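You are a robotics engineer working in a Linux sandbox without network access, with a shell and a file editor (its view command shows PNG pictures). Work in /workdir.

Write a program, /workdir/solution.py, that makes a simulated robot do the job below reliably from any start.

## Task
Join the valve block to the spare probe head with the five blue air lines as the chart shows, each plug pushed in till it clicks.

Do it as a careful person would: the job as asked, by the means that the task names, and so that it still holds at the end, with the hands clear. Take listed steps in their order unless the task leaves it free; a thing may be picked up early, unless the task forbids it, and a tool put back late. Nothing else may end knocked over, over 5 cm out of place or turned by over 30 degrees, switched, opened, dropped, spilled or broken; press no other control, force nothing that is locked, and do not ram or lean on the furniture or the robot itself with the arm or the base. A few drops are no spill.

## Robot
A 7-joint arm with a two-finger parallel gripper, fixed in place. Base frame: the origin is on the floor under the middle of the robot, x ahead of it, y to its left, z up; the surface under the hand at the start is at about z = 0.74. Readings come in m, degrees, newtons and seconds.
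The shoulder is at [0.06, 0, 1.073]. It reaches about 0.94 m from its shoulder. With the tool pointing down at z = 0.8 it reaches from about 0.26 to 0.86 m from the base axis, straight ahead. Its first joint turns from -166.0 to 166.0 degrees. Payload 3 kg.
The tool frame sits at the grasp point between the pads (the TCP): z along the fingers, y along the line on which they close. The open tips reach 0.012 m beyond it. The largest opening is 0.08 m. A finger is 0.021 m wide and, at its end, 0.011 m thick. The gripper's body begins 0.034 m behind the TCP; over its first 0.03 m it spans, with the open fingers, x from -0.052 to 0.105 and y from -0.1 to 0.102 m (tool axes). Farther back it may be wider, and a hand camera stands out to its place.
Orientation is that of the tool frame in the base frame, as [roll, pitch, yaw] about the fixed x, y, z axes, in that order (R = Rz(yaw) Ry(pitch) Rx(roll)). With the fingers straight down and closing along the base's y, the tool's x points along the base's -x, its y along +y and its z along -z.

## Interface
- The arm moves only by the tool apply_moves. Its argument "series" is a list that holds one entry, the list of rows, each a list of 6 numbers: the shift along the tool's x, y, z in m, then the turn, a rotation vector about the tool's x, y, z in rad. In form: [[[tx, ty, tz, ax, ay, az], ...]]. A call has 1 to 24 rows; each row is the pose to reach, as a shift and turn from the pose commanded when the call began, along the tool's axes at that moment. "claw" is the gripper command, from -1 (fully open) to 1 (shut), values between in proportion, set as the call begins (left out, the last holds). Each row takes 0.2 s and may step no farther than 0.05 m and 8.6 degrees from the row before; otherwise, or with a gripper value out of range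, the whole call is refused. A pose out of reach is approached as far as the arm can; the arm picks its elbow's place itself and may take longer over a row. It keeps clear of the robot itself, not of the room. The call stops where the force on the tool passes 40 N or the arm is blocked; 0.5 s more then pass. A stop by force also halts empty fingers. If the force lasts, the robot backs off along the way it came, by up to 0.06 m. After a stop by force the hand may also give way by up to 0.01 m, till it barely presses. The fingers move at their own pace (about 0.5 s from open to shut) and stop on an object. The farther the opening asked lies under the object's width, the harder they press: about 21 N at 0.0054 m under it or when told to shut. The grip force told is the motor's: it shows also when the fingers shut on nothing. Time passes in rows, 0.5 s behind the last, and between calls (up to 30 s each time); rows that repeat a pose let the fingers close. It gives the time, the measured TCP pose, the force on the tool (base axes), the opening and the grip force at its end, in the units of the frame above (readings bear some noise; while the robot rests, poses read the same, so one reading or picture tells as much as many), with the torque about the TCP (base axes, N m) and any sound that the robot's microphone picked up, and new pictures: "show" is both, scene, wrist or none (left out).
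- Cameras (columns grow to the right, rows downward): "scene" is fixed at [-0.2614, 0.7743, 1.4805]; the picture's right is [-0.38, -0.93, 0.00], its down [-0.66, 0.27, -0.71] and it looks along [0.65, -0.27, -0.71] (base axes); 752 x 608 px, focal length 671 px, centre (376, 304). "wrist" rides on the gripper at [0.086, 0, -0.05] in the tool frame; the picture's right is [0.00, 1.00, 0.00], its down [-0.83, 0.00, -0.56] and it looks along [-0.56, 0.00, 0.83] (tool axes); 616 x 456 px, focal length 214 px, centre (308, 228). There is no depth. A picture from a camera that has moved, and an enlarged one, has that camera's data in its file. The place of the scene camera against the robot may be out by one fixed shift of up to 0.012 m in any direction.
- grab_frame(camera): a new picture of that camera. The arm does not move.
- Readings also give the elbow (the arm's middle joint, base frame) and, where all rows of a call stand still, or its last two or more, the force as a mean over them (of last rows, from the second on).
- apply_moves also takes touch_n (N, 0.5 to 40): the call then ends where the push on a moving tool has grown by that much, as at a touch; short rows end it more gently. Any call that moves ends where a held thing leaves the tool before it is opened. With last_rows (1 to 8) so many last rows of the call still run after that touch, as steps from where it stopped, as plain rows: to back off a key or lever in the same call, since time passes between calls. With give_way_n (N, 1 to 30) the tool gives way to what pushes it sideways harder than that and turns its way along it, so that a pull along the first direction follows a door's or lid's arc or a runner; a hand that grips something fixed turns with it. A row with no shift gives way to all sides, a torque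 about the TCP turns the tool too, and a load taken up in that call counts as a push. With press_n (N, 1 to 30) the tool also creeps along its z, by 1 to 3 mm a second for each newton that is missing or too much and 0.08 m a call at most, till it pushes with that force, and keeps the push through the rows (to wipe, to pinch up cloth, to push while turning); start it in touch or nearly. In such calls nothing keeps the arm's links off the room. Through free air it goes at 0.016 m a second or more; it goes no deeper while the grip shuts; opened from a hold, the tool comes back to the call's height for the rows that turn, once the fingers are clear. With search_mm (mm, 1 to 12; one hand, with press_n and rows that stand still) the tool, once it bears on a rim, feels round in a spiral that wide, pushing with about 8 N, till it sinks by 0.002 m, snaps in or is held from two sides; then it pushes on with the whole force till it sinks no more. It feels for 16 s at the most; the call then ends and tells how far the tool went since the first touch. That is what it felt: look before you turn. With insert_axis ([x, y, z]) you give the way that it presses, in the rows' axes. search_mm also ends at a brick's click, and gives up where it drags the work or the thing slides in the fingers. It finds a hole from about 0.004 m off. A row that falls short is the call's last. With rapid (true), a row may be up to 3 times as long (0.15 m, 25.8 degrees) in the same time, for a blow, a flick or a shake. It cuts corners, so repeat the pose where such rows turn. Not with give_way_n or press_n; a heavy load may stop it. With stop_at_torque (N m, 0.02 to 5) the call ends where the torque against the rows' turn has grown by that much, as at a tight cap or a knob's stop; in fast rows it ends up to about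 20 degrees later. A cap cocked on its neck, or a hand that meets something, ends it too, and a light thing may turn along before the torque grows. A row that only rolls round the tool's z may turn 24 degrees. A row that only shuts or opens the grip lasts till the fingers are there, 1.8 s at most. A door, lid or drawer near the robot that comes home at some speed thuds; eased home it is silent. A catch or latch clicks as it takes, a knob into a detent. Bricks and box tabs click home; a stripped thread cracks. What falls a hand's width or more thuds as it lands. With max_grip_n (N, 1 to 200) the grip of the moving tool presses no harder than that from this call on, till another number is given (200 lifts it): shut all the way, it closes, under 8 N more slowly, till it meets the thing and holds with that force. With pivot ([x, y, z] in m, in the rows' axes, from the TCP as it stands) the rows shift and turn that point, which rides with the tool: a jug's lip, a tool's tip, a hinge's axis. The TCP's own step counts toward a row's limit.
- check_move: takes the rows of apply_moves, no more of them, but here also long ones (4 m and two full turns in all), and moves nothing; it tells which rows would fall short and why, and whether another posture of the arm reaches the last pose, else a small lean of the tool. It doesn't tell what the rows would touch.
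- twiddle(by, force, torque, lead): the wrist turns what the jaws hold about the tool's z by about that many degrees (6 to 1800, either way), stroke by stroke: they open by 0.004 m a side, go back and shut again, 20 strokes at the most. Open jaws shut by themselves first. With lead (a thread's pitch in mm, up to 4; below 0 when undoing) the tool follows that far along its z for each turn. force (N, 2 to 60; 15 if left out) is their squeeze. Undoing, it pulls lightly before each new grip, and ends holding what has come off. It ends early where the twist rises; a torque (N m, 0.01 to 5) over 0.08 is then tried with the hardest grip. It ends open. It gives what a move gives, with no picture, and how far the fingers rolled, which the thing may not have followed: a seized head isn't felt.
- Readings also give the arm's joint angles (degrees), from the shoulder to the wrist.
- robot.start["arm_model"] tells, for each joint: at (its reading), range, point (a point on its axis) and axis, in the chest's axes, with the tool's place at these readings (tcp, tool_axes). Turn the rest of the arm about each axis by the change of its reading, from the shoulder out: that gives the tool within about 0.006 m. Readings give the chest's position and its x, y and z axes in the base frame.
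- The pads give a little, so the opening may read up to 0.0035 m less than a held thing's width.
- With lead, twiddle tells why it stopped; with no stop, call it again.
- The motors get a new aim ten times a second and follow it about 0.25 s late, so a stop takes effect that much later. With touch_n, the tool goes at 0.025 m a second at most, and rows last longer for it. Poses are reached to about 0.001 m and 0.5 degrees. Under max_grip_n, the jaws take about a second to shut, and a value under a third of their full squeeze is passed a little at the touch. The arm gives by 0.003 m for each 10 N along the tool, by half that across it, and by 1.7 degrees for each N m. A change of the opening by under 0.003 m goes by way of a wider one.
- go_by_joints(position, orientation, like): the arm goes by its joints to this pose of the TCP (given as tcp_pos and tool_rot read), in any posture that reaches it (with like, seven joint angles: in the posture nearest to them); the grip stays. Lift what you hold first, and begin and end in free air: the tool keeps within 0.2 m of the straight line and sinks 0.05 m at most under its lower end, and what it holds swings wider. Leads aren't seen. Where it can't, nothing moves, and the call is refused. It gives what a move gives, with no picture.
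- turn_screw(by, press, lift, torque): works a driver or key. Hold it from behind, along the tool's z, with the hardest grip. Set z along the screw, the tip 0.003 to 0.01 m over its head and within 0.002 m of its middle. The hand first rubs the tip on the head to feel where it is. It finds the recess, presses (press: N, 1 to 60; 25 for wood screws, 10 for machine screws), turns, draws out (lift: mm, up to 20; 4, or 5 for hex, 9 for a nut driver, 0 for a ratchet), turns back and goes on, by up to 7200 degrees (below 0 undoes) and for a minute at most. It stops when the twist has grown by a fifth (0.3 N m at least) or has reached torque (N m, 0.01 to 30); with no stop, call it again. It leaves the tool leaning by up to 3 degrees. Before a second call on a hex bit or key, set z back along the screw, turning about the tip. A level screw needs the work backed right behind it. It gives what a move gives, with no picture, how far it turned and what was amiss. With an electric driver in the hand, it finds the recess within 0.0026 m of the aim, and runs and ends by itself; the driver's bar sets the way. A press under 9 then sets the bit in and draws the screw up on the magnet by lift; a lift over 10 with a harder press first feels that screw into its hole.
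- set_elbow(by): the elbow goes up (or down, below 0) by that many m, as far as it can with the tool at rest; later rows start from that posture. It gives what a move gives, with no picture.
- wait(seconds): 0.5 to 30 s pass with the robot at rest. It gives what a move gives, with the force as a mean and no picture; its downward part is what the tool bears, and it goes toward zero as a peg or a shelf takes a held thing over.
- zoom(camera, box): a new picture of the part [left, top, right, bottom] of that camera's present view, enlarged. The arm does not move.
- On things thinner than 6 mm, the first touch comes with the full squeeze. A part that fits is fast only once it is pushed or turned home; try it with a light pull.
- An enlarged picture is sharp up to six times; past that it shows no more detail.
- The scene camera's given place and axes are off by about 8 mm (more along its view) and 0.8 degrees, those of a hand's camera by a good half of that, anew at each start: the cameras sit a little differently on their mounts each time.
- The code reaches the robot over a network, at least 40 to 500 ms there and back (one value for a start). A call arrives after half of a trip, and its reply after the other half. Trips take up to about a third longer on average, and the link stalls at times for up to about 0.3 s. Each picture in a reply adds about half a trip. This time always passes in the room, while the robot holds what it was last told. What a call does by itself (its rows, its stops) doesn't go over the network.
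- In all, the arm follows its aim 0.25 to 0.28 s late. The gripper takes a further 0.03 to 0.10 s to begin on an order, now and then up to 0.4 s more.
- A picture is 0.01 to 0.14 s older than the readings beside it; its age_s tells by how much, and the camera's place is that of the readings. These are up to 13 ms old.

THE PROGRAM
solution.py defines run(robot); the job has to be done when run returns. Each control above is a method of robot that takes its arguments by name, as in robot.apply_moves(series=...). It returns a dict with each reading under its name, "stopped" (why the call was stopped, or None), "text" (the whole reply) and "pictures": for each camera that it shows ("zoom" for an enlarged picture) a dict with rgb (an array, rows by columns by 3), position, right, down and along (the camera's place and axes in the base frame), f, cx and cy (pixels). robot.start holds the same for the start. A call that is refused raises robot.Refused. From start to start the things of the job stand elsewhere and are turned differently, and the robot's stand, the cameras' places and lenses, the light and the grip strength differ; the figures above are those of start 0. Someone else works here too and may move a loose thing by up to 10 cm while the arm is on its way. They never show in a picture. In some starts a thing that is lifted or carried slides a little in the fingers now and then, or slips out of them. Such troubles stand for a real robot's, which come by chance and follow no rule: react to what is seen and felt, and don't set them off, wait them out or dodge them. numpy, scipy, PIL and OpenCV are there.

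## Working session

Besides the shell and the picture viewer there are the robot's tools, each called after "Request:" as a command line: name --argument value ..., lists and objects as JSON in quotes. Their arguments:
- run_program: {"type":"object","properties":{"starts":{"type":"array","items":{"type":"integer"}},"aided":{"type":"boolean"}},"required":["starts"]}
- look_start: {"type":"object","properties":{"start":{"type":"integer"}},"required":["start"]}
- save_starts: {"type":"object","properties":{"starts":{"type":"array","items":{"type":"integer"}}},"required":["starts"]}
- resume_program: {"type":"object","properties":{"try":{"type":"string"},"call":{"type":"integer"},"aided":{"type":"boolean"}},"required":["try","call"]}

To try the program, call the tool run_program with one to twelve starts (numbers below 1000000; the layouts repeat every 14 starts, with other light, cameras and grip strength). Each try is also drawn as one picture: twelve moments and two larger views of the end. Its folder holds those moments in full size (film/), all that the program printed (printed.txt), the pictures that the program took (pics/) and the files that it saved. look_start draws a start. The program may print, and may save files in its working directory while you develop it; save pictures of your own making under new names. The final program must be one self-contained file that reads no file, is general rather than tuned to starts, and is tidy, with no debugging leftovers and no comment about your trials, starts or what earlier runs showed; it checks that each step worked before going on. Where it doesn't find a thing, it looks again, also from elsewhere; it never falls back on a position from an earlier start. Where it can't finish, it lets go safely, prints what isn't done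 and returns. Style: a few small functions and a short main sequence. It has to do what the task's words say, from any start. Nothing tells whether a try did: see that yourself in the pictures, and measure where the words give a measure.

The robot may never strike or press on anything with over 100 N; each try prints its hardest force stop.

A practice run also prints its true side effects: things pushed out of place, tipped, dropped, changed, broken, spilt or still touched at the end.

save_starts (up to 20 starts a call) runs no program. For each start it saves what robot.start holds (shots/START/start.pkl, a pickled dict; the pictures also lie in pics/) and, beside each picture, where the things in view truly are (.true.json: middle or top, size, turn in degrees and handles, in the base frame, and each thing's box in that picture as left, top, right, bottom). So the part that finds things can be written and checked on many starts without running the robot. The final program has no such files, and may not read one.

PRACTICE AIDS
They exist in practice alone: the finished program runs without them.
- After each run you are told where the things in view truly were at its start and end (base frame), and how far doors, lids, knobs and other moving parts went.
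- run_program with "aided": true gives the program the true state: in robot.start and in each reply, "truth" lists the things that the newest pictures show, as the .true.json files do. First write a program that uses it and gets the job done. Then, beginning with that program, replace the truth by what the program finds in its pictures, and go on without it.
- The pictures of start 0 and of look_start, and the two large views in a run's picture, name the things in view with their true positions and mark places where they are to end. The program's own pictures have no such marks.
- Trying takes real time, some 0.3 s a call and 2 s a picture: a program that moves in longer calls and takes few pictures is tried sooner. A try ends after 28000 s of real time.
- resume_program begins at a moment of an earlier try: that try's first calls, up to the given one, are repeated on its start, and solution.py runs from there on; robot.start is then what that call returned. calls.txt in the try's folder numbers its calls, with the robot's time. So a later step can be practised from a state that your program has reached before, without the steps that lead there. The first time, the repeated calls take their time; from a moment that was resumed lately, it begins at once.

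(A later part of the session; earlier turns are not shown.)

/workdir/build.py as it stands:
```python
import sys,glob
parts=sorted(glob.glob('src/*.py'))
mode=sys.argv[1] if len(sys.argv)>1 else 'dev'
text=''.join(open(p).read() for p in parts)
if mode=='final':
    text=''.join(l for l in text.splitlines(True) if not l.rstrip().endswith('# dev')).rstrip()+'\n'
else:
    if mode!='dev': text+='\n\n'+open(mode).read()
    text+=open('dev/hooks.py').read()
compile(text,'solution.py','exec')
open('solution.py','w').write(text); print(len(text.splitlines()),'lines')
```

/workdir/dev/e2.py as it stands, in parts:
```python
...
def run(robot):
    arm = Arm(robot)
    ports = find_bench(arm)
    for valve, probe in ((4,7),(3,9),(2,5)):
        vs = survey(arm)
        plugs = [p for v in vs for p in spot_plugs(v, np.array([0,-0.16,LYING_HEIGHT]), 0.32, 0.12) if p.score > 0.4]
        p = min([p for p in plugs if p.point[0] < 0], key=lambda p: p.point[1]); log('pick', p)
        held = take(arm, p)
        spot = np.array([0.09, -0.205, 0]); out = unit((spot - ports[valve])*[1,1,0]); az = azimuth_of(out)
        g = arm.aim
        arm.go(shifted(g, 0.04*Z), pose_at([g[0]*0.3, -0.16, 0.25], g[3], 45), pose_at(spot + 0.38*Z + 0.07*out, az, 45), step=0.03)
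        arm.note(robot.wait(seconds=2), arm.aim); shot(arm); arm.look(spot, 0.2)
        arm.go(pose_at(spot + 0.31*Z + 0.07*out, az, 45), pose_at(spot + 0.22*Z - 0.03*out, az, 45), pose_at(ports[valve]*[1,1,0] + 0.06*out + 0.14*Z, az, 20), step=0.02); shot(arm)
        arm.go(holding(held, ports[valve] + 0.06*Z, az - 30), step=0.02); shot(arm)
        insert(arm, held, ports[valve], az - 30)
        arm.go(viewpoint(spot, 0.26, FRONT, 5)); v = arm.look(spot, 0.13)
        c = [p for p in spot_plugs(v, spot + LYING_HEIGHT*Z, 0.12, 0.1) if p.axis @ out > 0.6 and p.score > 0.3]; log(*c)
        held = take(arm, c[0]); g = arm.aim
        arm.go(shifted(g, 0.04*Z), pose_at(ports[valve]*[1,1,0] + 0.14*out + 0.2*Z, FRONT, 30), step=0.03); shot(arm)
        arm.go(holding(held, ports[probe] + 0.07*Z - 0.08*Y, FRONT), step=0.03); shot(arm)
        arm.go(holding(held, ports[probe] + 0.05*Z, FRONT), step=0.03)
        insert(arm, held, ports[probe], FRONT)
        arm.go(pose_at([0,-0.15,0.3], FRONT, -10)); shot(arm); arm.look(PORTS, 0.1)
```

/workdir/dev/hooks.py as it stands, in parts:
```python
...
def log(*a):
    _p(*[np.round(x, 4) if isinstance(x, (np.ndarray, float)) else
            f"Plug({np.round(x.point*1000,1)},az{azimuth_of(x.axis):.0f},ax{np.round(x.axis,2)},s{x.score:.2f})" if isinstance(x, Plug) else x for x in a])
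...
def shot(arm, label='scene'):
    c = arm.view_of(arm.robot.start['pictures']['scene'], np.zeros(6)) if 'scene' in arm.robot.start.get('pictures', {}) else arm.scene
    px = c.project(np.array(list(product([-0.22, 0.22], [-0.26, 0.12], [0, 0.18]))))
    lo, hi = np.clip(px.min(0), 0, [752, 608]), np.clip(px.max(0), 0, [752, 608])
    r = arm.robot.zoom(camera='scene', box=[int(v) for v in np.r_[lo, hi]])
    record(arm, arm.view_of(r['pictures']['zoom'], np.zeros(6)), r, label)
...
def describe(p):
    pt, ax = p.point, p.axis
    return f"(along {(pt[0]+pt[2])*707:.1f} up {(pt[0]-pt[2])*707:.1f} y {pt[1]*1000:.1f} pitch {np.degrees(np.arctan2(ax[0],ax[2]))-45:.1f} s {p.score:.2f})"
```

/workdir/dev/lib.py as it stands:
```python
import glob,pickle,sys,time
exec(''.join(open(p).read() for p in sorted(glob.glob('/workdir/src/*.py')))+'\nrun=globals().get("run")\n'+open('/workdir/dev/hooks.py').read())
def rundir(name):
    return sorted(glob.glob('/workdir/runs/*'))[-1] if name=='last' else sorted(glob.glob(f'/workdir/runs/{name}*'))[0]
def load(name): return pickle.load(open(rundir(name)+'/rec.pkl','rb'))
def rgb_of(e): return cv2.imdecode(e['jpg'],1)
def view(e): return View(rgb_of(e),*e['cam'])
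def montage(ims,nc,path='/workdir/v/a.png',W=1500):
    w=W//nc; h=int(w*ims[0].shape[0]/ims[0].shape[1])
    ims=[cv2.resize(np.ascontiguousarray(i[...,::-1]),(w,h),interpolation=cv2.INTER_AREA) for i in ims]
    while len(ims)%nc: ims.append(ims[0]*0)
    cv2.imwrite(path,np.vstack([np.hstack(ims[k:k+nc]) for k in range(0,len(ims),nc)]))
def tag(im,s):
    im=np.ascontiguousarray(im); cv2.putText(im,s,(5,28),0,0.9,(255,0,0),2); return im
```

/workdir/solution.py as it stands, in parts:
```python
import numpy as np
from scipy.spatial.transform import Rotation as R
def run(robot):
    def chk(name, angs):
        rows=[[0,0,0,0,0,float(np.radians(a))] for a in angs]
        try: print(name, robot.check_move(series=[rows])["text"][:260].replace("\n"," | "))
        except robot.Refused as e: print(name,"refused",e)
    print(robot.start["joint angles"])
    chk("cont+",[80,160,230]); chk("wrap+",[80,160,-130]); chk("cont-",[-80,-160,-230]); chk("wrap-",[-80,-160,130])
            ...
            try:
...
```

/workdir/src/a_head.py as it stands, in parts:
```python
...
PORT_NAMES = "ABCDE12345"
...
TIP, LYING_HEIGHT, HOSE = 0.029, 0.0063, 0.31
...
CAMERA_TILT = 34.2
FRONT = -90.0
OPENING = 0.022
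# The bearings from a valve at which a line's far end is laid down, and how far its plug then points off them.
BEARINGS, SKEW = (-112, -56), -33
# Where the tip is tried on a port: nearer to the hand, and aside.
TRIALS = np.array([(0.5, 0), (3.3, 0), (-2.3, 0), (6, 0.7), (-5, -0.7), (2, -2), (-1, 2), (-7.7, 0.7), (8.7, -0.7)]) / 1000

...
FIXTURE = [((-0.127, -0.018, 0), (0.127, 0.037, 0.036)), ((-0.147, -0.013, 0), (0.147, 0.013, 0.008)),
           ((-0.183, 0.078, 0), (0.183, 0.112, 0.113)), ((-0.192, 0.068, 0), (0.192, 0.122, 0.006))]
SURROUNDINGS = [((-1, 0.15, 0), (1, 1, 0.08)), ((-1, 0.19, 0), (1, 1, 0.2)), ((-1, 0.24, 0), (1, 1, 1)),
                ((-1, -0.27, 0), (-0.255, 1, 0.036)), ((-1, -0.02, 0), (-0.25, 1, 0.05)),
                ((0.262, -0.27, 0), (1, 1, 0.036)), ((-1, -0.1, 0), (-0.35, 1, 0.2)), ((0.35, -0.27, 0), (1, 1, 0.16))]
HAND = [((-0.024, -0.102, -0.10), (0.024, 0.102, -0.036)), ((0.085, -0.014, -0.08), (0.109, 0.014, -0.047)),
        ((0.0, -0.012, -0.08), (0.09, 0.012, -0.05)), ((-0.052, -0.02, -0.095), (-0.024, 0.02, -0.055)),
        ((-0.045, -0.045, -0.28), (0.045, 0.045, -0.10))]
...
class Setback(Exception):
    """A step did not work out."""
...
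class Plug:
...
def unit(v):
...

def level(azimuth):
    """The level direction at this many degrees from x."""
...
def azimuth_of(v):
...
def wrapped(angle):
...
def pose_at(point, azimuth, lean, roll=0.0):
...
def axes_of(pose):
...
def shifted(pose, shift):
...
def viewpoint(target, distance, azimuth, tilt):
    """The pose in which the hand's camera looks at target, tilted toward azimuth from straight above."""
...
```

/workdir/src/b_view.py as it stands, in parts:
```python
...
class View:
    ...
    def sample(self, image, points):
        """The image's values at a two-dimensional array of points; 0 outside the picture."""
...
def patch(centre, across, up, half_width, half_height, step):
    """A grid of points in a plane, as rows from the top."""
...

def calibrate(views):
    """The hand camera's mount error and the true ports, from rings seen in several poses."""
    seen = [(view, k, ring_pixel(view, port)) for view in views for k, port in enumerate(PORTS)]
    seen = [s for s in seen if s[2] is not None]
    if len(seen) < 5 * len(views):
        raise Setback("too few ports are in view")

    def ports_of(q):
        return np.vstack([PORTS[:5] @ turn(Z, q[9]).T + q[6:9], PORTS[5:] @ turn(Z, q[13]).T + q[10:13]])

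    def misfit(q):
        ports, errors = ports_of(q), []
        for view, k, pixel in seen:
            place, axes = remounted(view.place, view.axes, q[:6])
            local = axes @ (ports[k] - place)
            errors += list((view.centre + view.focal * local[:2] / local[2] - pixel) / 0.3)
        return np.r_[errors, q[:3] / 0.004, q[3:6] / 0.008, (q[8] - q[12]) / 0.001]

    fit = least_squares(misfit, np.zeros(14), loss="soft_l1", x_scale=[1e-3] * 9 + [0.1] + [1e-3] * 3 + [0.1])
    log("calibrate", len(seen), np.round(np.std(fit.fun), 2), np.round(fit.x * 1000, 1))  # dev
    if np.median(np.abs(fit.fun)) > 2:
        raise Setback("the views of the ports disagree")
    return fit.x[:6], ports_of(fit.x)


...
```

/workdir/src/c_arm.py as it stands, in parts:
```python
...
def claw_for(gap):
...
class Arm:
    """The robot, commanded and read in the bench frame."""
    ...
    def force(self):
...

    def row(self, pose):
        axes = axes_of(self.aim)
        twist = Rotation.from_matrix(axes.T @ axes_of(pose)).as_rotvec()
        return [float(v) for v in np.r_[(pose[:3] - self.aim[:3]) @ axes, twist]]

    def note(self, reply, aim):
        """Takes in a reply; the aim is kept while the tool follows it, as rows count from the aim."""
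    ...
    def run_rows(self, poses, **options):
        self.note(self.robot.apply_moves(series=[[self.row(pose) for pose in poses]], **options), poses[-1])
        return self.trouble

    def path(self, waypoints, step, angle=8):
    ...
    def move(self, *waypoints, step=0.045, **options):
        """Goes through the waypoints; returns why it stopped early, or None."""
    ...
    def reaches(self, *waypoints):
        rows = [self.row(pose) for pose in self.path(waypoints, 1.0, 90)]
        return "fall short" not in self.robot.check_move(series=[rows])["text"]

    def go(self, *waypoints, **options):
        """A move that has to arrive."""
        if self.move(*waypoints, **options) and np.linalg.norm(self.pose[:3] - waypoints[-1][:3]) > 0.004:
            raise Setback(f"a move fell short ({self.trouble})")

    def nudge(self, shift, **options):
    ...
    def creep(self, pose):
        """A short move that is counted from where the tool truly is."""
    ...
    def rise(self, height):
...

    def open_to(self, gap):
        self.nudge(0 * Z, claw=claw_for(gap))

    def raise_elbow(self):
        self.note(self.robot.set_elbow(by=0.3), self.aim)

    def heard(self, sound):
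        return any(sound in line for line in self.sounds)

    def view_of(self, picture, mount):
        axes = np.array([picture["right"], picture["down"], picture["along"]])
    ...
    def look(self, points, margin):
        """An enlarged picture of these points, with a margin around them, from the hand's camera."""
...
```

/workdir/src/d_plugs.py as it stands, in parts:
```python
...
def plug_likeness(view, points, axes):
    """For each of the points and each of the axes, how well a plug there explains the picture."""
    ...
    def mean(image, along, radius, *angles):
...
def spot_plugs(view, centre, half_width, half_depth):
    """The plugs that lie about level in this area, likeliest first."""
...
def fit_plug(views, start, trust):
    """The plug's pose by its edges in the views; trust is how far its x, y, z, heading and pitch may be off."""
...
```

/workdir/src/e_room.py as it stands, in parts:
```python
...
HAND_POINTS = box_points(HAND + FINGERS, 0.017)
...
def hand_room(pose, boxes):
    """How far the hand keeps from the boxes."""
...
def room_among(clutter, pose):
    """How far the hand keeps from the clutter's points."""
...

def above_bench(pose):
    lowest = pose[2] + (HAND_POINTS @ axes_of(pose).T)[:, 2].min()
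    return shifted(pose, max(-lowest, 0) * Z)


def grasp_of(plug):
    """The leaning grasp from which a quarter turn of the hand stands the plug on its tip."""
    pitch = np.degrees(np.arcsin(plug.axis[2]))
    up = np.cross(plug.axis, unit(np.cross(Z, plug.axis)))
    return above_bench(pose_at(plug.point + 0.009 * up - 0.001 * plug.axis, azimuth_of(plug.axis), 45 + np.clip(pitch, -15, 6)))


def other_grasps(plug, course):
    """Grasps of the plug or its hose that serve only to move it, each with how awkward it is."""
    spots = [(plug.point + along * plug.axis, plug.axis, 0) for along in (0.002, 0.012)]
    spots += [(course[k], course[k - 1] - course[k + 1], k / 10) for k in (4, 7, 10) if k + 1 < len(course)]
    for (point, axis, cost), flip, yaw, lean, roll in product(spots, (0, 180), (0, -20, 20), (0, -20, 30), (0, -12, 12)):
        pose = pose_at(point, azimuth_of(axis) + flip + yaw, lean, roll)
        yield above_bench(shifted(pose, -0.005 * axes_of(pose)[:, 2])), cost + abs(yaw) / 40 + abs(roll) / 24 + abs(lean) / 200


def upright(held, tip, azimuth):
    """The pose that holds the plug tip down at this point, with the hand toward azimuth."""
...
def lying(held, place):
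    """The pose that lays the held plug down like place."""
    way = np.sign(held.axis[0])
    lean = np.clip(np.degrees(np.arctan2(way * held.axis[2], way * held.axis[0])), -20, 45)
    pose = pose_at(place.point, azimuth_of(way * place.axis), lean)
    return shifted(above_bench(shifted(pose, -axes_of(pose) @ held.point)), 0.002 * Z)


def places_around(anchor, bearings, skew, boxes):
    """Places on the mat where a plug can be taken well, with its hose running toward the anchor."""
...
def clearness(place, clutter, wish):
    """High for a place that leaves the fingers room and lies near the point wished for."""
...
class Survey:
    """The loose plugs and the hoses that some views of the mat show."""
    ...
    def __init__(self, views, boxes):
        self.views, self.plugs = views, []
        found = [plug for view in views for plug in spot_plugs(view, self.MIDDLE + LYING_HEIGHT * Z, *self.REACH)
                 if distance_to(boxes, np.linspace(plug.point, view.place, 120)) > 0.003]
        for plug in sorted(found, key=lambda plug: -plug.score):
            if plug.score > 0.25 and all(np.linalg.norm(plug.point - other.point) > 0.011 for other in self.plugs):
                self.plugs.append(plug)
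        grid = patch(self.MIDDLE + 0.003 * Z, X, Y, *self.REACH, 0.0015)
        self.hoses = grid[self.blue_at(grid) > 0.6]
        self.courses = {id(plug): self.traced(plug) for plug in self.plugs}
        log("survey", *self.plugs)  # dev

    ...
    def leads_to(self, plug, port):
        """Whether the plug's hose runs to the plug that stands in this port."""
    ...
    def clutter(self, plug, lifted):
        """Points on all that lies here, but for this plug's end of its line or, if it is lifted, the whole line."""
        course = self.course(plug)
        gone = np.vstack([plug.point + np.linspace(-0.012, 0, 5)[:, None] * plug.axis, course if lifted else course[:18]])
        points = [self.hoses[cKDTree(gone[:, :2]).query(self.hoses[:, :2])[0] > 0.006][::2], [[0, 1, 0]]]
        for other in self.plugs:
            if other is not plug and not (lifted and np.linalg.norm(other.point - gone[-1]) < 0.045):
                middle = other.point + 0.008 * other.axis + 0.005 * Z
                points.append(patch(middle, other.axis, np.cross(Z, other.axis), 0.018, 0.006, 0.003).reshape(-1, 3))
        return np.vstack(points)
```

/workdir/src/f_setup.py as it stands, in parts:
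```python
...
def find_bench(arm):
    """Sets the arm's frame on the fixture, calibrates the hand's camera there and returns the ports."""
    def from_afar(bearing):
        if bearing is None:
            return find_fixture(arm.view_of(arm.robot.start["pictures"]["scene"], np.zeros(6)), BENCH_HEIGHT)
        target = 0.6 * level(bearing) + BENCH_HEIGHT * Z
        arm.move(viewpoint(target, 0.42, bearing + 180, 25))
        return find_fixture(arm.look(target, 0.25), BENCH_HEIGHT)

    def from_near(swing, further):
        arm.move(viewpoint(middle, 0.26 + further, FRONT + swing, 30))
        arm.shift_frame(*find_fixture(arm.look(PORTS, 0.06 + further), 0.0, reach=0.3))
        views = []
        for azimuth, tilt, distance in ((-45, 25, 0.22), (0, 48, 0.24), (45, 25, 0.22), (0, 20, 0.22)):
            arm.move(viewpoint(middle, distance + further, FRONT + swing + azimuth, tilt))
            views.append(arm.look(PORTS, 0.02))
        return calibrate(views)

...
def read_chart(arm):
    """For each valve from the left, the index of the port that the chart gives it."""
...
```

```bash
cd /workdir && grep -h "from_near\]\|from_there\]" runs/013*/log.txt | grep "out of reach" | grep -v "joint 2, 7" | cut -c1-120 | head -5; python - <<'E'
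def sub(p, *pairs):
    s=open(p).read()
    for a,b in pairs:
        assert s.count(a)==1,(p,a,s.count(a))
        s=s.replace(a,b)
    open(p,'w').write(s)

sub('src/a_head.py',
("TRIALS = np.array([(0.5, 0), (3.3, 0), (-2.3, 0), (6, 0.7), (-5, -0.7), (2, -2), (-1, 2), (-7.7, 0.7), (8.7, -0.7)]) / 1000",
 "TRIALS = np.array([(0, 0), (-2.8, 0), (2.8, 0), (-5.5, -0.7), (5.5, 0.7), (-1.5, 2), (1.5, -2), (-8.2, 0.7), (8.2, -0.7)]) / 1000"),
("((-0.052, -0.02, -0.095), (-0.024, 0.02, -0.055))","((-0.052, -0.02, -0.10), (-0.024, 0.102, -0.05))"),
("FRONT = -90.0\n","FRONT = -90.0\nREST = np.array([0, -0.14, 0.3, FRONT, 0, 0])\n"))

sub('src/b_view.py',
("def calibrate(views):",'''def is_open(view, port):
    """Whether the port shows its dark bore."""
    middles = patch(port, X, Y, 0.002, 0.002, 0.0005).reshape(-1, 1, 3)
    red = view.rgb[..., 0].astype(np.float32)
    bore, rim = (view.sample(red, middles + radius * level(np.arange(0.0, 360, 30))) + 5 for radius in (0.001, 0.005))
    return np.max(np.sort(rim, 1)[:, 2] / bore.max(1)) > 1.7


def calibrate(views):'''))

sub('src/c_arm.py',
('''    def row(self, pose):
        axes = axes_of(self.aim)
        twist = Rotation.from_matrix(axes.T @ axes_of(pose)).as_rotvec()
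        return [float(v) for v in np.r_[(pose[:3] - self.aim[:3]) @ axes, twist]]
''','''    def series(self, poses):
        """The poses as rows counted from the aim; a turn goes on past half a circle without a jump."""
        axes, twist, rows = axes_of(self.aim), np.zeros(3), []
        for pose in poses:
            short = Rotation.from_matrix(axes.T @ axes_of(pose)).as_rotvec()
            long = short * (1 - 2 * np.pi / max(np.linalg.norm(short), 1))
            twist = short if np.linalg.norm(short - twist) <= np.linalg.norm(long - twist) or short @ short < 1 else long
            rows.append(np.r_[(pose[:3] - self.aim[:3]) @ axes, twist].tolist())
        return [rows]
'''),
("series=[[self.row(pose) for pose in poses]], **options","series=self.series(poses), **options"),
('''        rows = [self.row(pose) for pose in self.path(waypoints, 1.0, 90)]
        return "fall short" not in self.robot.check_move(series=[rows])["text"]

    def go(self, *waypoints, **options):
        """A move that has to arrive."""
        if self.move(*waypoints, **options) and np.linalg.norm(self.pose[:3] - waypoints[-1][:3]) > 0.004:
            raise Setback(f"a move fell short ({self.trouble})")
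''','''        try:
            return "fall short" not in self.robot.check_move(series=self.series(self.path(waypoints, 1.0, 70)))["text"]
        except self.robot.Refused:
            return False

    def first_in_reach(self, ways):
        """The first of the ways that the arm can go, or else the last."""
        return next((way for way in ways[:-1] if self.reaches(*way)), ways[-1])

    def go(self, *waypoints, slack=0.004, **options):
        """A move that has to arrive."""
        if self.move(*waypoints, **options):
            miss = self.pose - waypoints[-1]
            if np.linalg.norm(miss[:3]) > slack or np.abs(wrapped(miss[3:])).max() > 750 * slack:
                raise Setback(f"a move fell short ({self.trouble})")

    def swing_to(self, pose):
        """Goes by the joints to a pose in free air, into the posture with the elbow up and the wrist amid its range."""
        position = self.origin + self.frame @ pose[:3]
        orientation = Rotation.from_matrix(self.frame @ axes_of(pose)).as_euler("xyz", degrees=True)
        posture = [float(azimuth_of(position)), 10, 0, 115, 0, 65, 0]
        try:
            self.note(self.robot.go_by_joints(position=position.tolist(), orientation=orientation.tolist(), like=posture), pose)
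        except self.robot.Refused:
            self.move(pose)

    def straighten(self):
        """Brings the elbow up again if it has wandered aside."""
        if abs(self.reply["joint angles"][2]) > 25:
            self.move(REST)
            self.swing_to(REST)
'''),
('''    def open_to(self, gap):
        self.nudge(0 * Z, claw=claw_for(gap))

    def raise_elbow(self):
        self.note(self.robot.set_elbow(by=0.3), self.aim)

    def heard(self, sound):
        return any(sound in line for line in self.sounds)
''','''    def open_to(self, gap):
        for _ in range(3):
            self.nudge(0 * Z, claw=claw_for(gap))
            if not self.reply["stopped"]:
                break

    def heard(self, sound):
        """How often this sound has been heard so far."""
        return sum(line.count(sound) for line in self.sounds)
'''))

sub('src/e_room.py',
('''def above_bench(pose):
    lowest = pose[2] + (HAND_POINTS @ axes_of(pose).T)[:, 2].min()
    return shifted(pose, max(-lowest, 0) * Z)''','''def above_bench(pose, margin):
    lowest = pose[2] + (HAND_POINTS @ axes_of(pose).T)[:, 2].min()
    return shifted(pose, max(margin - lowest, 0) * Z)'''),
("    return above_bench(pose_at(plug.point + 0.009 * up - 0.001 * plug.axis, azimuth_of(plug.axis), 45 + np.clip(pitch, -15, 6)))",
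 "    point = plug.point + 0.009 * up - 0.0018 * plug.axis\n    return above_bench(pose_at(point, azimuth_of(plug.axis), 45 + np.clip(pitch, -15, 6)), 0)"),
("(0, -20, 20), (0, -20, 30), (0, -12, 12)):","(0, -20, 20), (0, -20, 15, 30), (0, -12, 12)):"),
("        yield above_bench(shifted(pose, -0.005 * axes_of(pose)[:, 2])), cost + abs(yaw) / 40 + abs(roll) / 24 + abs(lean) / 200",
 "        awkwardness = cost + abs(yaw) / 40 + abs(roll) / 24 + abs(lean) / 200\n        yield above_bench(shifted(pose, -0.005 * axes_of(pose)[:, 2]), 0.002), awkwardness"),
("    return shifted(above_bench(shifted(pose, -axes_of(pose) @ held.point)), 0.002 * Z)",
 "    return above_bench(shifted(pose, 0.002 * Z - axes_of(pose) @ held.point), 0.002)"),
("plug.score > 0.25 and all(np.linalg.norm(plug.point - other.point) > 0.011 for","plug.score > 0.3 and all(np.linalg.norm(plug.point - other.point) > 0.011 for"),
('''        gone = np.vstack([plug.point + np.linspace(-0.012, 0, 5)[:, None] * plug.axis, course if lifted else course[:18]])
''','''        collar = patch(plug.point - 0.006 * plug.axis, plug.axis, np.cross(Z, plug.axis), 0.006, 0.003, 0.003).reshape(-1, 3)
        gone = np.vstack([collar, course if lifted else course[:18]])
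'''))

sub('src/f_setup.py',
("        arm.move(viewpoint(target, 0.42, bearing + 180, 25))","        arm.swing_to(viewpoint(target, 0.42, bearing + 180, 25))"),
("        arm.move(viewpoint(middle, 0.26 + further, FRONT + swing, 30))","        arm.swing_to(REST)\n        arm.move(viewpoint(middle, 0.26 + further, FRONT + swing, 30))"),
("            arm.move(viewpoint(middle, distance + further, FRONT + swing + azimuth, tilt))","            arm.go(viewpoint(middle, distance + further, FRONT + swing + azimuth, tilt), slack=0.04)"))
E
cat > src/g_job.py <<'E'
# ---------------------------------------------------------------- handling a plug

def crossing(views, points):
    """Where the views' lines of sight to these points pass closest to each other."""
    across = [np.eye(3) - np.outer(ray, ray) for ray in (unit(p - view.place) for view, p in zip(views, points))]
    return np.linalg.solve(sum(across), sum(a @ p for a, p in zip(across, points)))


def approach(grasp):
    """The poses by which the hand comes down: high up, aside for a first look, and over the grasp for a second."""
    side = level(grasp[3] + 90)
    side *= np.sign(side @ (Survey.MIDDLE - 0.05 * Y - grasp[:3]))
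    aside = shifted(grasp, 0.065 * side + (0.19 if grasp[1] > -0.04 else 0.11) * Z)
    aside[4] = min(aside[4], 30)
    return np.r_[aside[:2], 0.23, aside[3:]], aside, np.r_[grasp[:2], aside[2:]], shifted(grasp, 0.05 * Z)


def close_look(arm, plug, grasp):
    """The plug measured from two sides; the hand ends above the grasp."""
    poses, views, seen = approach(grasp), [], []
    for way in (poses[:2], poses[2:]):
        arm.go(*way, claw=claw_for(OPENING))
        views.append(arm.look(plug.point + 0.01 * plug.axis, 0.042))
        seen.append([found for found in spot_plugs(views[-1], plug.point, 0.018, 0.018) if found.axis @ plug.axis > 0.7])
        if not seen[-1]:
            raise Setback("the plug is not where it was seen")
    guess = Plug(crossing(views, [found[0].point for found in seen]), seen[1][0].axis)
    free = fit_plug(views, guess, np.array([0.005, 0.005, 0.005, 0.15, 0.15]))
    flat = fit_plug(views, seen[1][0], np.array([0.005, 0.005, 0.0003, 0.15, 0.02]))
    log("close", *[f[0] for f in seen], guess, free, flat)  # dev
    best = free if LYING_HEIGHT + 0.0015 < free.point[2] < 0.03 and free.score > flat.score else flat
    if best.score < 0.4:
        raise Setback("the plug is unclear from close by")
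    return best


def is_direct(plug, grasp):
    return np.allclose(grasp, grasp_of(plug))


def pick_up(arm, plug, grasp):
    """Grips the plug, with the grasp moved to where the plug proves to be; returns it in the tool's axes."""
    true = close_look(arm, plug, grasp)
    grasp = grasp_of(true) if is_direct(plug, grasp) else above_bench(shifted(grasp, true.point - plug.point), 0.002)
    arm.go(shifted(grasp, 0.021 * Z), step=0.015)
    arm.creep(shifted(grasp, 0.017 * Z))
    arm.move(shifted(arm.aim, (grasp - arm.pose)[:3] - 0.001 * Z), step=0.0015, touch_n=4)
    if arm.pose[2] > grasp[2] + 0.0045:
        raise Setback("the fingers do not get down beside the plug")
    arm.open_to(0)
    if arm.gap < 0.0015:
        raise Setback("the fingers closed on nothing")
    axes = axes_of(arm.pose)
    return Plug((true.point - arm.pose[:3]) @ axes * [1, 0, 1], unit(true.axis @ axes * [1, 0, 1]))


def in_hand(arm, held):
    """The held plug, slid along its axis to where the hand's camera shows it now."""
    if not 0.008 < arm.gap < 0.0135:
        raise Setback("the plug does not sit between the pads")
    axes = axes_of(arm.pose)
    point, axis = arm.pose[:3] + axes @ held.point, axes @ held.axis
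    view = arm.look(point + 0.008 * axis, 0.029)
    slides = np.arange(-0.012, 0.012, 0.00025)
    likeness = plug_likeness(view, point + slides[:, None] * axis, axis[None])[:, 0]
    slide = np.average(slides, weights=np.maximum(likeness - 0.5 * likeness.max(), 1e-9))
    seen = fit_plug([view], Plug(point + slide * axis, axis), np.array([0.004, 0.004, 0.004, 0.15, 0.15]))  # dev
    log("held", describe(held), "slide", slide * 1000, likeness.max(), "seen", describe(Plug((seen.point - arm.pose[:3]) @ axes, seen.axis @ axes, seen.score)))  # dev
    if likeness.max() < 0.03 or not -0.004 < slide < 0.006:
        raise Setback("the plug has slid in the fingers")
    return Plug(held.point + slide * held.axis, held.axis)


def way_in(held, port, azimuth):
    """The poses by which the plug comes down over the port, and those by which the hand leaves."""
    hover = upright(held, port + 0.012 * Z, azimuth)
    seated = shifted(hover, -0.021 * Z)
    clear = shifted(seated, 0.035 * level(azimuth) + 0.018 * Z)
    away = pose_at(clear[:3] + 0.03 * level(azimuth) + 0.1 * Z, azimuth, -15)
    return [shifted(hover, 0.045 * Z), hover], [seated, clear, away]


def push_home(arm, held, spot, azimuth):
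    """Pushes the plug down at this spot; returns whether it clicked."""
    level_with_rim, snaps = upright(held, spot, azimuth), arm.heard("snap")
    for height in (0.006, 0.0035, 0.001):
        arm.creep(shifted(level_with_rim, height * Z))
    for _ in range(8):
        arm.nudge(-0.003 * Z)
        sunk = level_with_rim[2] - arm.pose[2] > 0.0022
        if arm.force[2] > (20 if sunk and arm.heard("snap") == snaps else 8):
            break
    off = (arm.pose - level_with_rim)[:3] * 1000  # dev
    log("push", round(off @ level(azimuth), 1), round(off @ level(azimuth + 90), 1), round(off[2], 1), round(arm.force[2], 1), arm.heard("snap") > snaps)  # dev
    return arm.heard("snap") > snaps


def insert(arm, held, port, azimuth):
    """Stands the held plug in the port, pushes it in till it clicks and lets go."""
    arm.go(*way_in(held, port, azimuth)[0], step=0.02)
    held = in_hand(arm, held)
    for nearer, aside in TRIALS:
        log("trial", nearer * 1000, aside * 1000)  # dev
        if push_home(arm, held, port + nearer * level(azimuth) + aside * level(azimuth + 90), azimuth):
            break
        arm.go(np.r_[arm.aim[:2], upright(held, port + 0.008 * Z, azimuth)[2], arm.aim[3:]], step=0.004)
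        if arm.gap < 0.008:
            raise Setback("the plug has slipped out of the fingers")
    else:
        shot(arm)  # dev
        raise Setback("the plug did not click")
    arm.nudge((arm.force[2] - 2) / 2200 * Z)
    arm.open_to(OPENING)
    _, clear, away = way_in(held, port, azimuth)[1]
    arm.move(clear, step=0.005, touch_n=5)
    arm.move(away, step=0.015)


def pull_out(arm, port, azimuth):
    """Grips the plug that stands in the port and draws it out; returns it in the tool's axes."""
    held = Plug(np.array([-0.005, 0.0, 0.009]), unit(X + Z))
    down, (seated, clear, away) = way_in(held, port, azimuth)
    arm.go(REST, claw=claw_for(OPENING))
    arm.go(away, clear, step=0.02)
    arm.creep(clear)
    arm.go(shifted(arm.aim, (seated - arm.pose)[:3]), step=0.003, touch_n=6)
    arm.open_to(0)
    arm.move(down[0], step=0.003)
    if arm.gap < 0.008:
        raise Setback("the plug stays in its port")
    return held


# ---------------------------------------------------------------- the job

class Job:
    """What is plugged in and what is held, and the steps that join two ports."""

    def __init__(self, arm, ports):
        self.arm, self.ports, self.filled = arm, ports, {}
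        self.held = self.before = self.tail = self.course = self.clutter = self.anchor = None
        self.failed, self.setbacks, self.lost = [], 0, 0

    @property
    def boxes(self):
        return FIXTURE + [(self.ports[k] - [0.008, 0.008, 0], self.ports[k] + [0.008, 0.008, 0.04]) for k in self.filled]

    def survey(self, behind):
        """Looks over the mat, after each setback from another side, and if asked also behind the valve block."""
        def halves(y):
            return [self.arm.look(patch(np.array([x, y, 0]), X, Y, 0.15, 0.075, 0.075).reshape(-1, 3), 0.015) for x in (-0.15, 0.15)]

        aside = (0, 0.05, -0.05)[self.setbacks % 3]
        self.arm.straighten()
        self.arm.move(viewpoint(np.array([aside, -0.045, 0.0]), 0.30, FRONT, 18), claw=-1)
        views = halves(-0.2)
        if behind:
            self.arm.move(viewpoint(np.array([aside, 0.085, 0.0]), 0.35 if self.filled else 0.31, FRONT, 22))
        return Survey(views + halves(-0.02), self.boxes)

    def choose(self, mat, worths):
        """The plug that is best taken next and a grasp for it; one that lies badly is only moved."""
        boxes, choices = self.boxes + SURROUNDINGS, []
        for plug, worth in worths:
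            clutter = mat.clutter(plug, lifted=False)
            clutter = clutter[np.argsort(np.linalg.norm(clutter - plug.point, axis=1))[:900]]
            failed = [grasp for point, grasp in self.failed if np.linalg.norm(point - plug.point) < 0.008]
            for grasp, cost in [(grasp_of(plug), -3), *other_grasps(plug, mat.course(plug))]:
                room, gap = hand_room(grasp, boxes), room_among(clutter, grasp)
                if room > 0.004 and grasp[2] < plug.point[2] + 0.016:
                    merit = 50 * min(room, 0.02) + 1000 * min(gap, 0.0035) + 100 * min(gap, 0.01) - cost
                    repeats = sum(np.sum(axes_of(grasp) * axes_of(old)) > 2.85 for old in failed)
                    choices.append((worth + merit - 1.5 * len(failed) - 2 * repeats, plug, grasp))
                    if cost < 0 and merit > 7 and not failed:
                        break
        for value, plug, grasp in sorted(choices, key=lambda choice: -choice[0])[:100]:
            if self.arm.reaches(*approach(grasp), grasp):
                log("choose", plug, "direct" if is_direct(plug, grasp) else grasp, value)  # dev
                return plug, grasp
        raise Setback("no plug lies where it can be taken")

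    def take(self, mat, worths, anchor=None):
        """Picks up the best of these plugs; returns whether it is held so that it can be pushed in."""
        plug, grasp = self.choose(mat, worths)
        self.course, self.clutter = mat.course(plug), mat.clutter(plug, lifted=True)
        self.anchor = self.course[:40][-1] if anchor is None else anchor
        self.failed.append((plug.point, grasp))
        self.held = pick_up(self.arm, plug, grasp)
        self.arm.go(shifted(self.arm.aim, 0.03 * Z), step=0.01)
        self.failed.pop()
        return is_direct(plug, grasp) and 0.009 < self.arm.gap < 0.0128

    def put_down(self):
        """Lays the held plug on a clear place, pointing away from its anchor; a line that has none is laid along the mat."""
        arm, here, boxes = self.arm, self.arm.pose[:3], self.boxes + SURROUNDINGS
        height = np.clip(here[2], 0.06, 0.17)
        places, lead = [] if self.anchor is None else places_around(self.anchor, (-200, 20), 0, boxes), height * Z
        if not places:
            places, lead = places_around(-0.15 * Y, (-16, 13), 0, FIXTURE), 0.35 * Z - 0.25 * X
        for self.tail in sorted(places, key=lambda place: -clearness(place, self.clutter, here))[:60]:
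            pose, regrasp = lying(self.held, self.tail), grasp_of(self.tail)
            way = [shifted(pose, lead), shifted(pose, 0.012 * Z)]
            if arm.reaches(*way, *approach(regrasp), regrasp):
                break
        log("put", self.tail, lead)  # dev
        arm.rise(pose[2] + height)
        for waypoint in way:
            arm.move(waypoint, step=0.02)
        arm.move(np.r_[arm.aim[:2], pose[2], arm.aim[3:]], step=0.002, touch_n=4)
        self.let_go()

    def let_go(self):
        self.arm.open_to(OPENING)
        self.held = None
        self.arm.rise(0.2)

    def take_line(self, port):
        """Picks up a free line: first one that lies on the fixture or at the edge, then one that frees the most room."""
        def worth(plug):
            course, clutter = mat.course(plug), mat.clutter(plug, lifted=True)
            urgent = 9 * (max(course[:, 1].max(), plug.point[1]) > -0.005) + 3 * (plug.point[1] < -0.25)
            return plug.score + urgent + 150 * max(clearness(place, clutter, port - 0.18 * Y) for place in places[::2])

        mat = self.before = self.survey(behind=not self.filled or self.setbacks > 0)
        places = places_around(port, BEARINGS, SKEW, self.boxes)
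        return self.take(mat, [(plug, worth(plug)) for plug in mat.plugs if len(mat.course(plug)) > 4])

    def lift_line(self):
        """Raises the held line over its middle, or as near there as the arm reaches, till it hangs free over the mat."""
        middle = np.clip(self.course.mean(0), [-0.1, -0.18, 0], [0.1, 0.06, 0]) + 0.25 * Z
        top = pose_at([0, -0.15, 0.385], self.arm.aim[3], 45)
        ways = [[pose_at(middle + share * (top[:3] - middle), top[3], lean), np.r_[top[:4], lean, 0]]
                for share, lean in product((0, 0.3, 0.6), (45, 25))]
        self.anchor = None
        self.arm.go(*self.arm.first_in_reach(ways), step=0.025)

    def plug_valve(self, valve):
        """Lays the far end of the hanging line ready on the mat and pushes its near end into the valve."""
        arm, port = self.arm, self.ports[valve]
        places = places_around(port, BEARINGS, SKEW, self.boxes)
        for self.tail in sorted(places, key=lambda place: -clearness(place, self.clutter, port - 0.18 * Y))[:60]:
            out = azimuth_of(self.tail.axis) - SKEW
            hang = pose_at(self.tail.point * [1, 1, 0] + 0.081 * level(out - 48) + 0.385 * Z, out - 70, 45)
            lay = [shifted(hang, -0.075 * Z), pose_at(hang[:3] + 0.12 * level(out + 146) - 0.165 * Z, out - 50, 40),
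                   pose_at(port * [1, 1, 0] + 0.05 * level(out - 30) + 0.16 * Z, out - 30, 10)]
            down, leave = way_in(self.held, port, out - 30)
            if (room_among(self.clutter, leave[0]) > 0.002 and hand_room(leave[0], FIXTURE[2:]) > 0.008
                    and arm.reaches(hang, *lay, *down, *leave, *approach(grasp_of(self.tail)), grasp_of(self.tail))):
                break
        else:
            raise Setback("no place for the far end is in reach")
        log("lay", self.tail, clearness(self.tail, self.clutter, self.tail.point))  # dev
        arm.go(hang, step=0.02)
        arm.note(arm.robot.wait(seconds=2), arm.aim)
        arm.go(*lay, step=0.02)
        insert(arm, self.held, port, out - 30)
        self.held, self.filled[valve], self.lost = None, out - 30, 0

    def take_tail(self, port):
        """Picks up the plug at the far end of the line that stands in this port."""
        def signs(plug):
            expected = np.linalg.norm(plug.point - self.tail.point) < 0.04 and plug.axis @ self.tail.axis > 0.5
            new = all(np.linalg.norm(plug.point - old.point) > 0.012 or plug.axis @ old.axis < 0.8 for old in self.before.plugs)
            log("signs", plug, expected, new, mat.leads_to(plug, port), len(mat.course(plug)))  # dev
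            return int(expected) + new + mat.leads_to(plug, port) + 0.1 * plug.score

        mat = self.survey(behind=False)
        best = max((plug for plug in mat.plugs if np.linalg.norm(plug.point - port) < HOSE), key=signs, default=None)
        if best is None or signs(best) < 2:
            raise Setback("the line's far end is not in view")
        self.tail = best
        return self.take(mat, [(best, 0)], port)

    def plug_probe(self, valve, probe):
        """Pushes the held end of the valve's line into the probe."""
        arm, port = self.arm, self.ports[probe]
        between = (port + self.ports[valve]) / 2 * X - 0.1 * Y + 0.2 * Z
        for azimuth in FRONT + np.array([-15, -30, 0, -45, 15]):
            ready = [pose_at(between, azimuth, 25), upright(self.held, port + 0.06 * Z + 0.05 * level(azimuth), azimuth)]
            if arm.reaches(*ready, *sum(way_in(self.held, port, azimuth), [])):
                break
        arm.go(*ready, step=0.025)
        insert(arm, self.held, port, azimuth)
        self.held, self.filled[probe] = None, azimuth

    def start_over(self, port):
        """Takes the line out of this port and lays it on the mat again."""
        self.held, self.anchor = pull_out(self.arm, self.ports[port], self.filled[port]), None
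        del self.filled[port]
        self.recover()

    def advance(self, valve, probe):
        """Does the next step toward joining these two ports."""
        if probe in self.filled or (valve in self.filled and self.lost >= 4):
            self.start_over(probe if probe in self.filled else valve)
        elif valve not in self.filled and self.take_line(self.ports[valve]):
            self.lift_line()
            self.plug_valve(valve)
        elif valve in self.filled and self.take_tail(self.ports[valve]):
            self.plug_probe(valve, probe)
        else:
            self.put_down()

    def recover(self):
        """Gets the hand empty and clear."""
        if self.arm.aim[4] < -30:
            self.arm.move(shifted(self.arm.aim, 0.05 * Z + 0.05 * level(self.arm.aim[3])), step=0.01)
        if self.held is not None and self.arm.gap > 0.0015:
            self.put_down()
        else:
            self.let_go()

    def check_ports(self):
        """Forgets the plugs that have come out again."""
        self.arm.move(REST, viewpoint(self.ports[7] - 0.03 * Y, 0.26, FRONT, 35))
        view = self.arm.look(self.ports, 0.02)
        self.filled = {k: azimuth for k, azimuth in self.filled.items() if not is_open(view, self.ports[k])}
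        log("ports", "".join(PORT_NAMES[k] for k in range(10) if not is_open(view, self.ports[k])))  # dev

    def joined(self, pair):
        return all(port in self.filled for port in pair)

    def join(self, pair):
        """Joins two ports with a line; returns whether that was done."""
        self.setbacks = 0
        for _ in range(16):
            try:
                self.advance(*pair)
            except (Setback, self.arm.robot.Refused) as why:
                print(f"Line {name_of(pair)}: {why}.")
                log("SETBACK", str(why))  # dev
                shot(self.arm)  # dev
                self.setbacks += 1
                self.lost += self.held is None
                self.recover()
            if self.joined(pair):
                return True
        return False


def name_of(pair):
    return "-".join(PORT_NAMES[port] for port in pair)


def join_all(job, pairs):
    """Joins the pairs in turn, a line that has come loose first; returns those left undone."""
    undone = pairs
    for _ in range(len(pairs) + 3):
        if not undone or not job.join(max(undone, key=lambda pair: sum(port in job.filled for port in pair))):
            break
        job.check_ports()
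        undone = [pair for pair in pairs if not job.joined(pair)]
    return undone


def run(robot):
    arm = Arm(robot)
    try:
        job = Job(arm, find_bench(arm))
        undone = join_all(job, list(enumerate(read_chart(arm)))[::-1])
    except (Setback, robot.Refused) as why:
        print(f"Not done: {why}; joined so far: {arm.heard('snap') // 2} lines.")
        return
    arm.move(REST)
    shot(arm, "done")  # dev
    print(f"Not done: {', '.join(map(name_of, undone))}." if undone else "All five lines are joined.")
E
python build.py && cat /tmp/t6.py
```

```text
1125 lines
exec(open('/workdir/dev/lib.py').read())
class FakeArm:
    def reaches(self,*a): return True
for name,idx in (('010_start2',range(7,11)),('010_start3',range(7,11)),('010_start0',range(7,11)),('010_start3',range(15,19)),('008_start11',range(7,11)),('008_start6',range(7,11))):
    R=load(name); t=time.time()
    job=Job(FakeArm(),PORTS); mat=Survey([view(R[k]) for k in idx],FIXTURE); t1=time.time()
    job.survey=lambda behind: mat
    job.take=lambda mat,w,a=None: (log('worths',*[(np.round(p.point[:2]*1000).astype(int).tolist(),len(mat.course(p)),round(v,1)) for p,v in w]), job.choose(mat,w))
    job.take_line(PORTS[4]); print(name,round(t1-t,1),round(time.time()-t1,1))
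```

```bash
cd /workdir && cat > dev/sub.py <<'E'
def sub(p, *pairs):
    s=open(p).read()
    for a,b in pairs:
        assert s.count(a)==1,(p,a,s.count(a))
        s=s.replace(a,b)
    open(p,'w').write(s)
E
python - <<'E'
exec(open('dev/sub.py').read())
sub('src/c_arm.py',
('''            long = short * (1 - 2 * np.pi / max(np.linalg.norm(short), 1))
            twist = short if np.linalg.norm(short - twist) <= np.linalg.norm(long - twist) or short @ short < 1 else long
''','''            long = short * (1 - 2 * np.pi / max(np.linalg.norm(short), 1e-9))
            twist = short if np.linalg.norm(short - twist) <= np.linalg.norm(long - twist) else long
'''))
sub('src/g_job.py',
("self.failed, self.setbacks, self.lost = [], 0, 0","self.failed, self.setbacks, self.tail_tries = [], 0, 0"),
("self.filled[valve], self.lost = None","self.filled[valve], self.tail_tries = None"),
("        mat = self.survey(behind=False)\n","        self.tail_tries += 1\n        mat = self.survey(behind=False)\n"),
("self.lost >= 4","self.tail_tries >= 6"),
("                self.lost += self.held is None\n",""),
('''        job = Job(arm, find_bench(arm))
        undone = join_all(job, list(enumerate(read_chart(arm)))[::-1])
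    except (Setback, robot.Refused) as why:
        print(f"Not done: {why}; joined so far: {arm.heard('snap') // 2} lines.")
        return
''','''        ports = find_bench(arm)
        chart = read_chart(arm)
    except (Setback, robot.Refused) as why:
        print(f"Not done, no line is joined: {why}.")
        return
    undone = join_all(Job(arm, ports), list(enumerate(chart))[::-1])
'''))
E
python build.py; cat > /tmp/t6.py <<'E'
exec(open('/workdir/dev/lib.py').read())
class FakeArm:
    def reaches(self,*a): return True
def load2(name): return pickle.load(open(f'/workdir/runs/{name}/rec.pkl','rb'))
for name,idx in (('013_start2',range(7,11)),('010_start2',range(7,11)),('013_start3',range(7,11)),('013_start11',range(7,11)),('013_start11',range(13,17)),('013_start11',range(19,23)),('013_start13',range(7,11))):
    R=load2(name); t=time.time()
    job=Job(FakeArm(),PORTS); mat=Survey([view(R[k]) for k in idx],FIXTURE); t1=time.time()
    job.survey=lambda behind: mat
    def take(mat,w,a=None):
        log('worths',*[(np.round(p.point[:2]*1000).astype(int).tolist(),len(mat.course(p)),round(float(v),1)) for p,v in w]); p,g=job.choose(mat,w); print('room',hand_room(g,FIXTURE),hand_room(g,SURROUNDINGS))
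    job.take=take
    job.take_line(PORTS[4]); print(name,round(t1-t,1),round(time.time()-t1,1))
E
python /tmp/t6.py | grep -v "^survey" | cut -c1-330
```

```text
1126 lines
worths ([131, -101], 70, 3.0) ([-188, -116], 70, 3.0) ([174, -206], 70, 2.2) ([132, -248], 70, 2.2) ([107, -168], 70, 2.3) ([-145, -179], 70, 2.2) ([-214, -159], 70, 2.2) ([-187, -243], 70, 2.1) ([-184, 7], 8, 11.1)
choose Plug([-184.     7.     6.3],az-170,ax[-0.98 -0.17  0.  ],s0.82) [-0.1953  0.004   0.0191 30.      0.     12.    ] 15.3724
room 0.016087322651177044 0.01901163532922392
013_start2 3.9 4.5
worths ([174, -206], 70, 2.3) ([130, -101], 70, 3.0) ([132, -246], 70, 2.3) ([106, -168], 70, 2.3) ([-189, -116], 70, 2.9) ([-145, -179], 70, 2.2) ([-188, -244], 70, 2.2) ([-213, -157], 70, 2.2) ([-184, 7], 8, 11.1)
choose Plug([-184.     7.     6.3],az-170,ax[-0.98 -0.17  0.  ],s0.80) [-0.1953  0.004   0.0191 30.      0.     12.    ] 15.3825
room 0.016087322651177044 0.01901163532922392
010_start2 2.7 3.4
worths ([166, -100], 70, 1.5) ([99, -77], 70, 1.0) ([181, -208], 70, 1.9) ([90, -164], 70, 1.6) ([189, -148], 70, 10.2) ([-222, -88], 70, 1.0) ([-154, -108], 70, 1.7) ([-231, -166], 70, 1.2) ([-138, -200], 70, 1.7)
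choose Plug([ 189.  -148.     6.3],az-10,ax[ 0.98 -0.17  0.  ],s0.97) direct 17.7218
room 0.025216028171112074 0.054589605928881374
013_start3 4.0 6.2
worths ([134, -235], 70, 2.2) ([119, -112], 70, 2.7) ([87, -191], 70, 2.3) ([168, -75], 70, 2.5) ([-40, -132], 69, 11.1) ([-150, -64], 70, 3.1) ([-221, -104], 70, 2.0) ([-186, -243], 70, 2.0) ([-193, -168], 70, 2.3)
choose Plug([ -40.  -132.     6.3],az-50,ax[ 0.64 -0.77  0.  ],s0.91) [ -0.0577  -0.1128   0.0217 -60.     -20.     -12.    ] 15.0123
room 0.026769690416038733 0.12492557233978861
013_start11 3.5 7.2
worths ([133, -235], 70, 2.2) ([121, -111], 70, 2.7) ([168, -75], 70, 2.5) ([87, -191], 70, 2.3) ([-97, -173], 70, 11.1) ([-150, -64], 70, 3.1) ([-220, -103], 70, 2.0) ([-185, -245], 70, 2.0) ([-193, -168], 70, 2.3)
choose Plug([ -97.  -173.     6.3],az-90,ax[-0. -1.  0.],s0.90) direct 19.483
room 0.04777183563410815 0.05600000000000002
013_start11 4.0 5.2
worths ([134, -235], 70, 2.2) ([120, -111], 70, 2.7) ([168, -75], 70, 2.5) ([87, -191], 70, 2.3) ([-121, -192], 70, 11.1) ([-150, -61], 70, 3.1) ([-219, -103], 70, 2.0) ([-185, -245], 70, 2.0) ([-193, -168], 70, 2.3)
choose Plug([-121.  -192.     6.3],az-90,ax[-0. -1.  0.],s0.90) direct 19.2688
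room 0.06264191248514904 0.03200000000000003
013_start11 3.6 4.6
worths ([218, -64], 70, 1.9) ([195, -244], 70, 1.7) ([186, -177], 70, 2.8) ([105, -148], 70, 1.7) ([-168, -39], 70, 1.7) ([-124, -234], 70, 1.6) ([-98, -87], 70, 1.8) ([-12, -263], 70, 4.6) ([-131, -192], 70, 2.5) ([-215, -144], 70, 1.4)
choose Plug([ -12.  -263.     6.3],az-100,ax[-0.17 -0.98  0.  ],s0.89) direct 13.0965
room 0.10898085498981182 0.1460537047811053
013_start13 3.1 3.9
```

```bash
cd /workdir && python - <<'E'
exec(open('dev/sub.py').read())
sub('src/g_job.py',
("            if arm.reaches(*way, *approach(regrasp), regrasp):","            if hand_room(pose, boxes) > 0.004 and arm.reaches(*way, *approach(regrasp), regrasp):"))
E
python build.py; cat > dev/sum.sh <<'E'
#!/bin/bash
# one line per start
for d in runs/$1_start*; do echo -n "== ${d#*start} (L$(( ${d#*start} % 14 ))): "; grep -h "^push\|^SETBACK\|^put\|^lay\|^choose\|heard: [^s]\|limit at\|blocked" $d/log.txt | awk '{ if ($1=="push") printf "%s", ($6=="True"?"+ ":($4<-3?"v":"-")); else if ($1=="choose") printf "%s", ($0~/direct/?"D":"o"); else if ($1=="SETBACK") printf "[%s] ", substr($0,9,34); else if ($1=="put") printf "put "; else if ($1=="lay") printf "l"; else if ($0~/heard/) printf "{%s}", substr($0,index($0,"heard:")+7,12); else printf "{STOP}"}'; grep "^ports" $d/log.txt | tail -1; done
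E
chmod +x dev/sum.sh
```

```text
1126 lines
```

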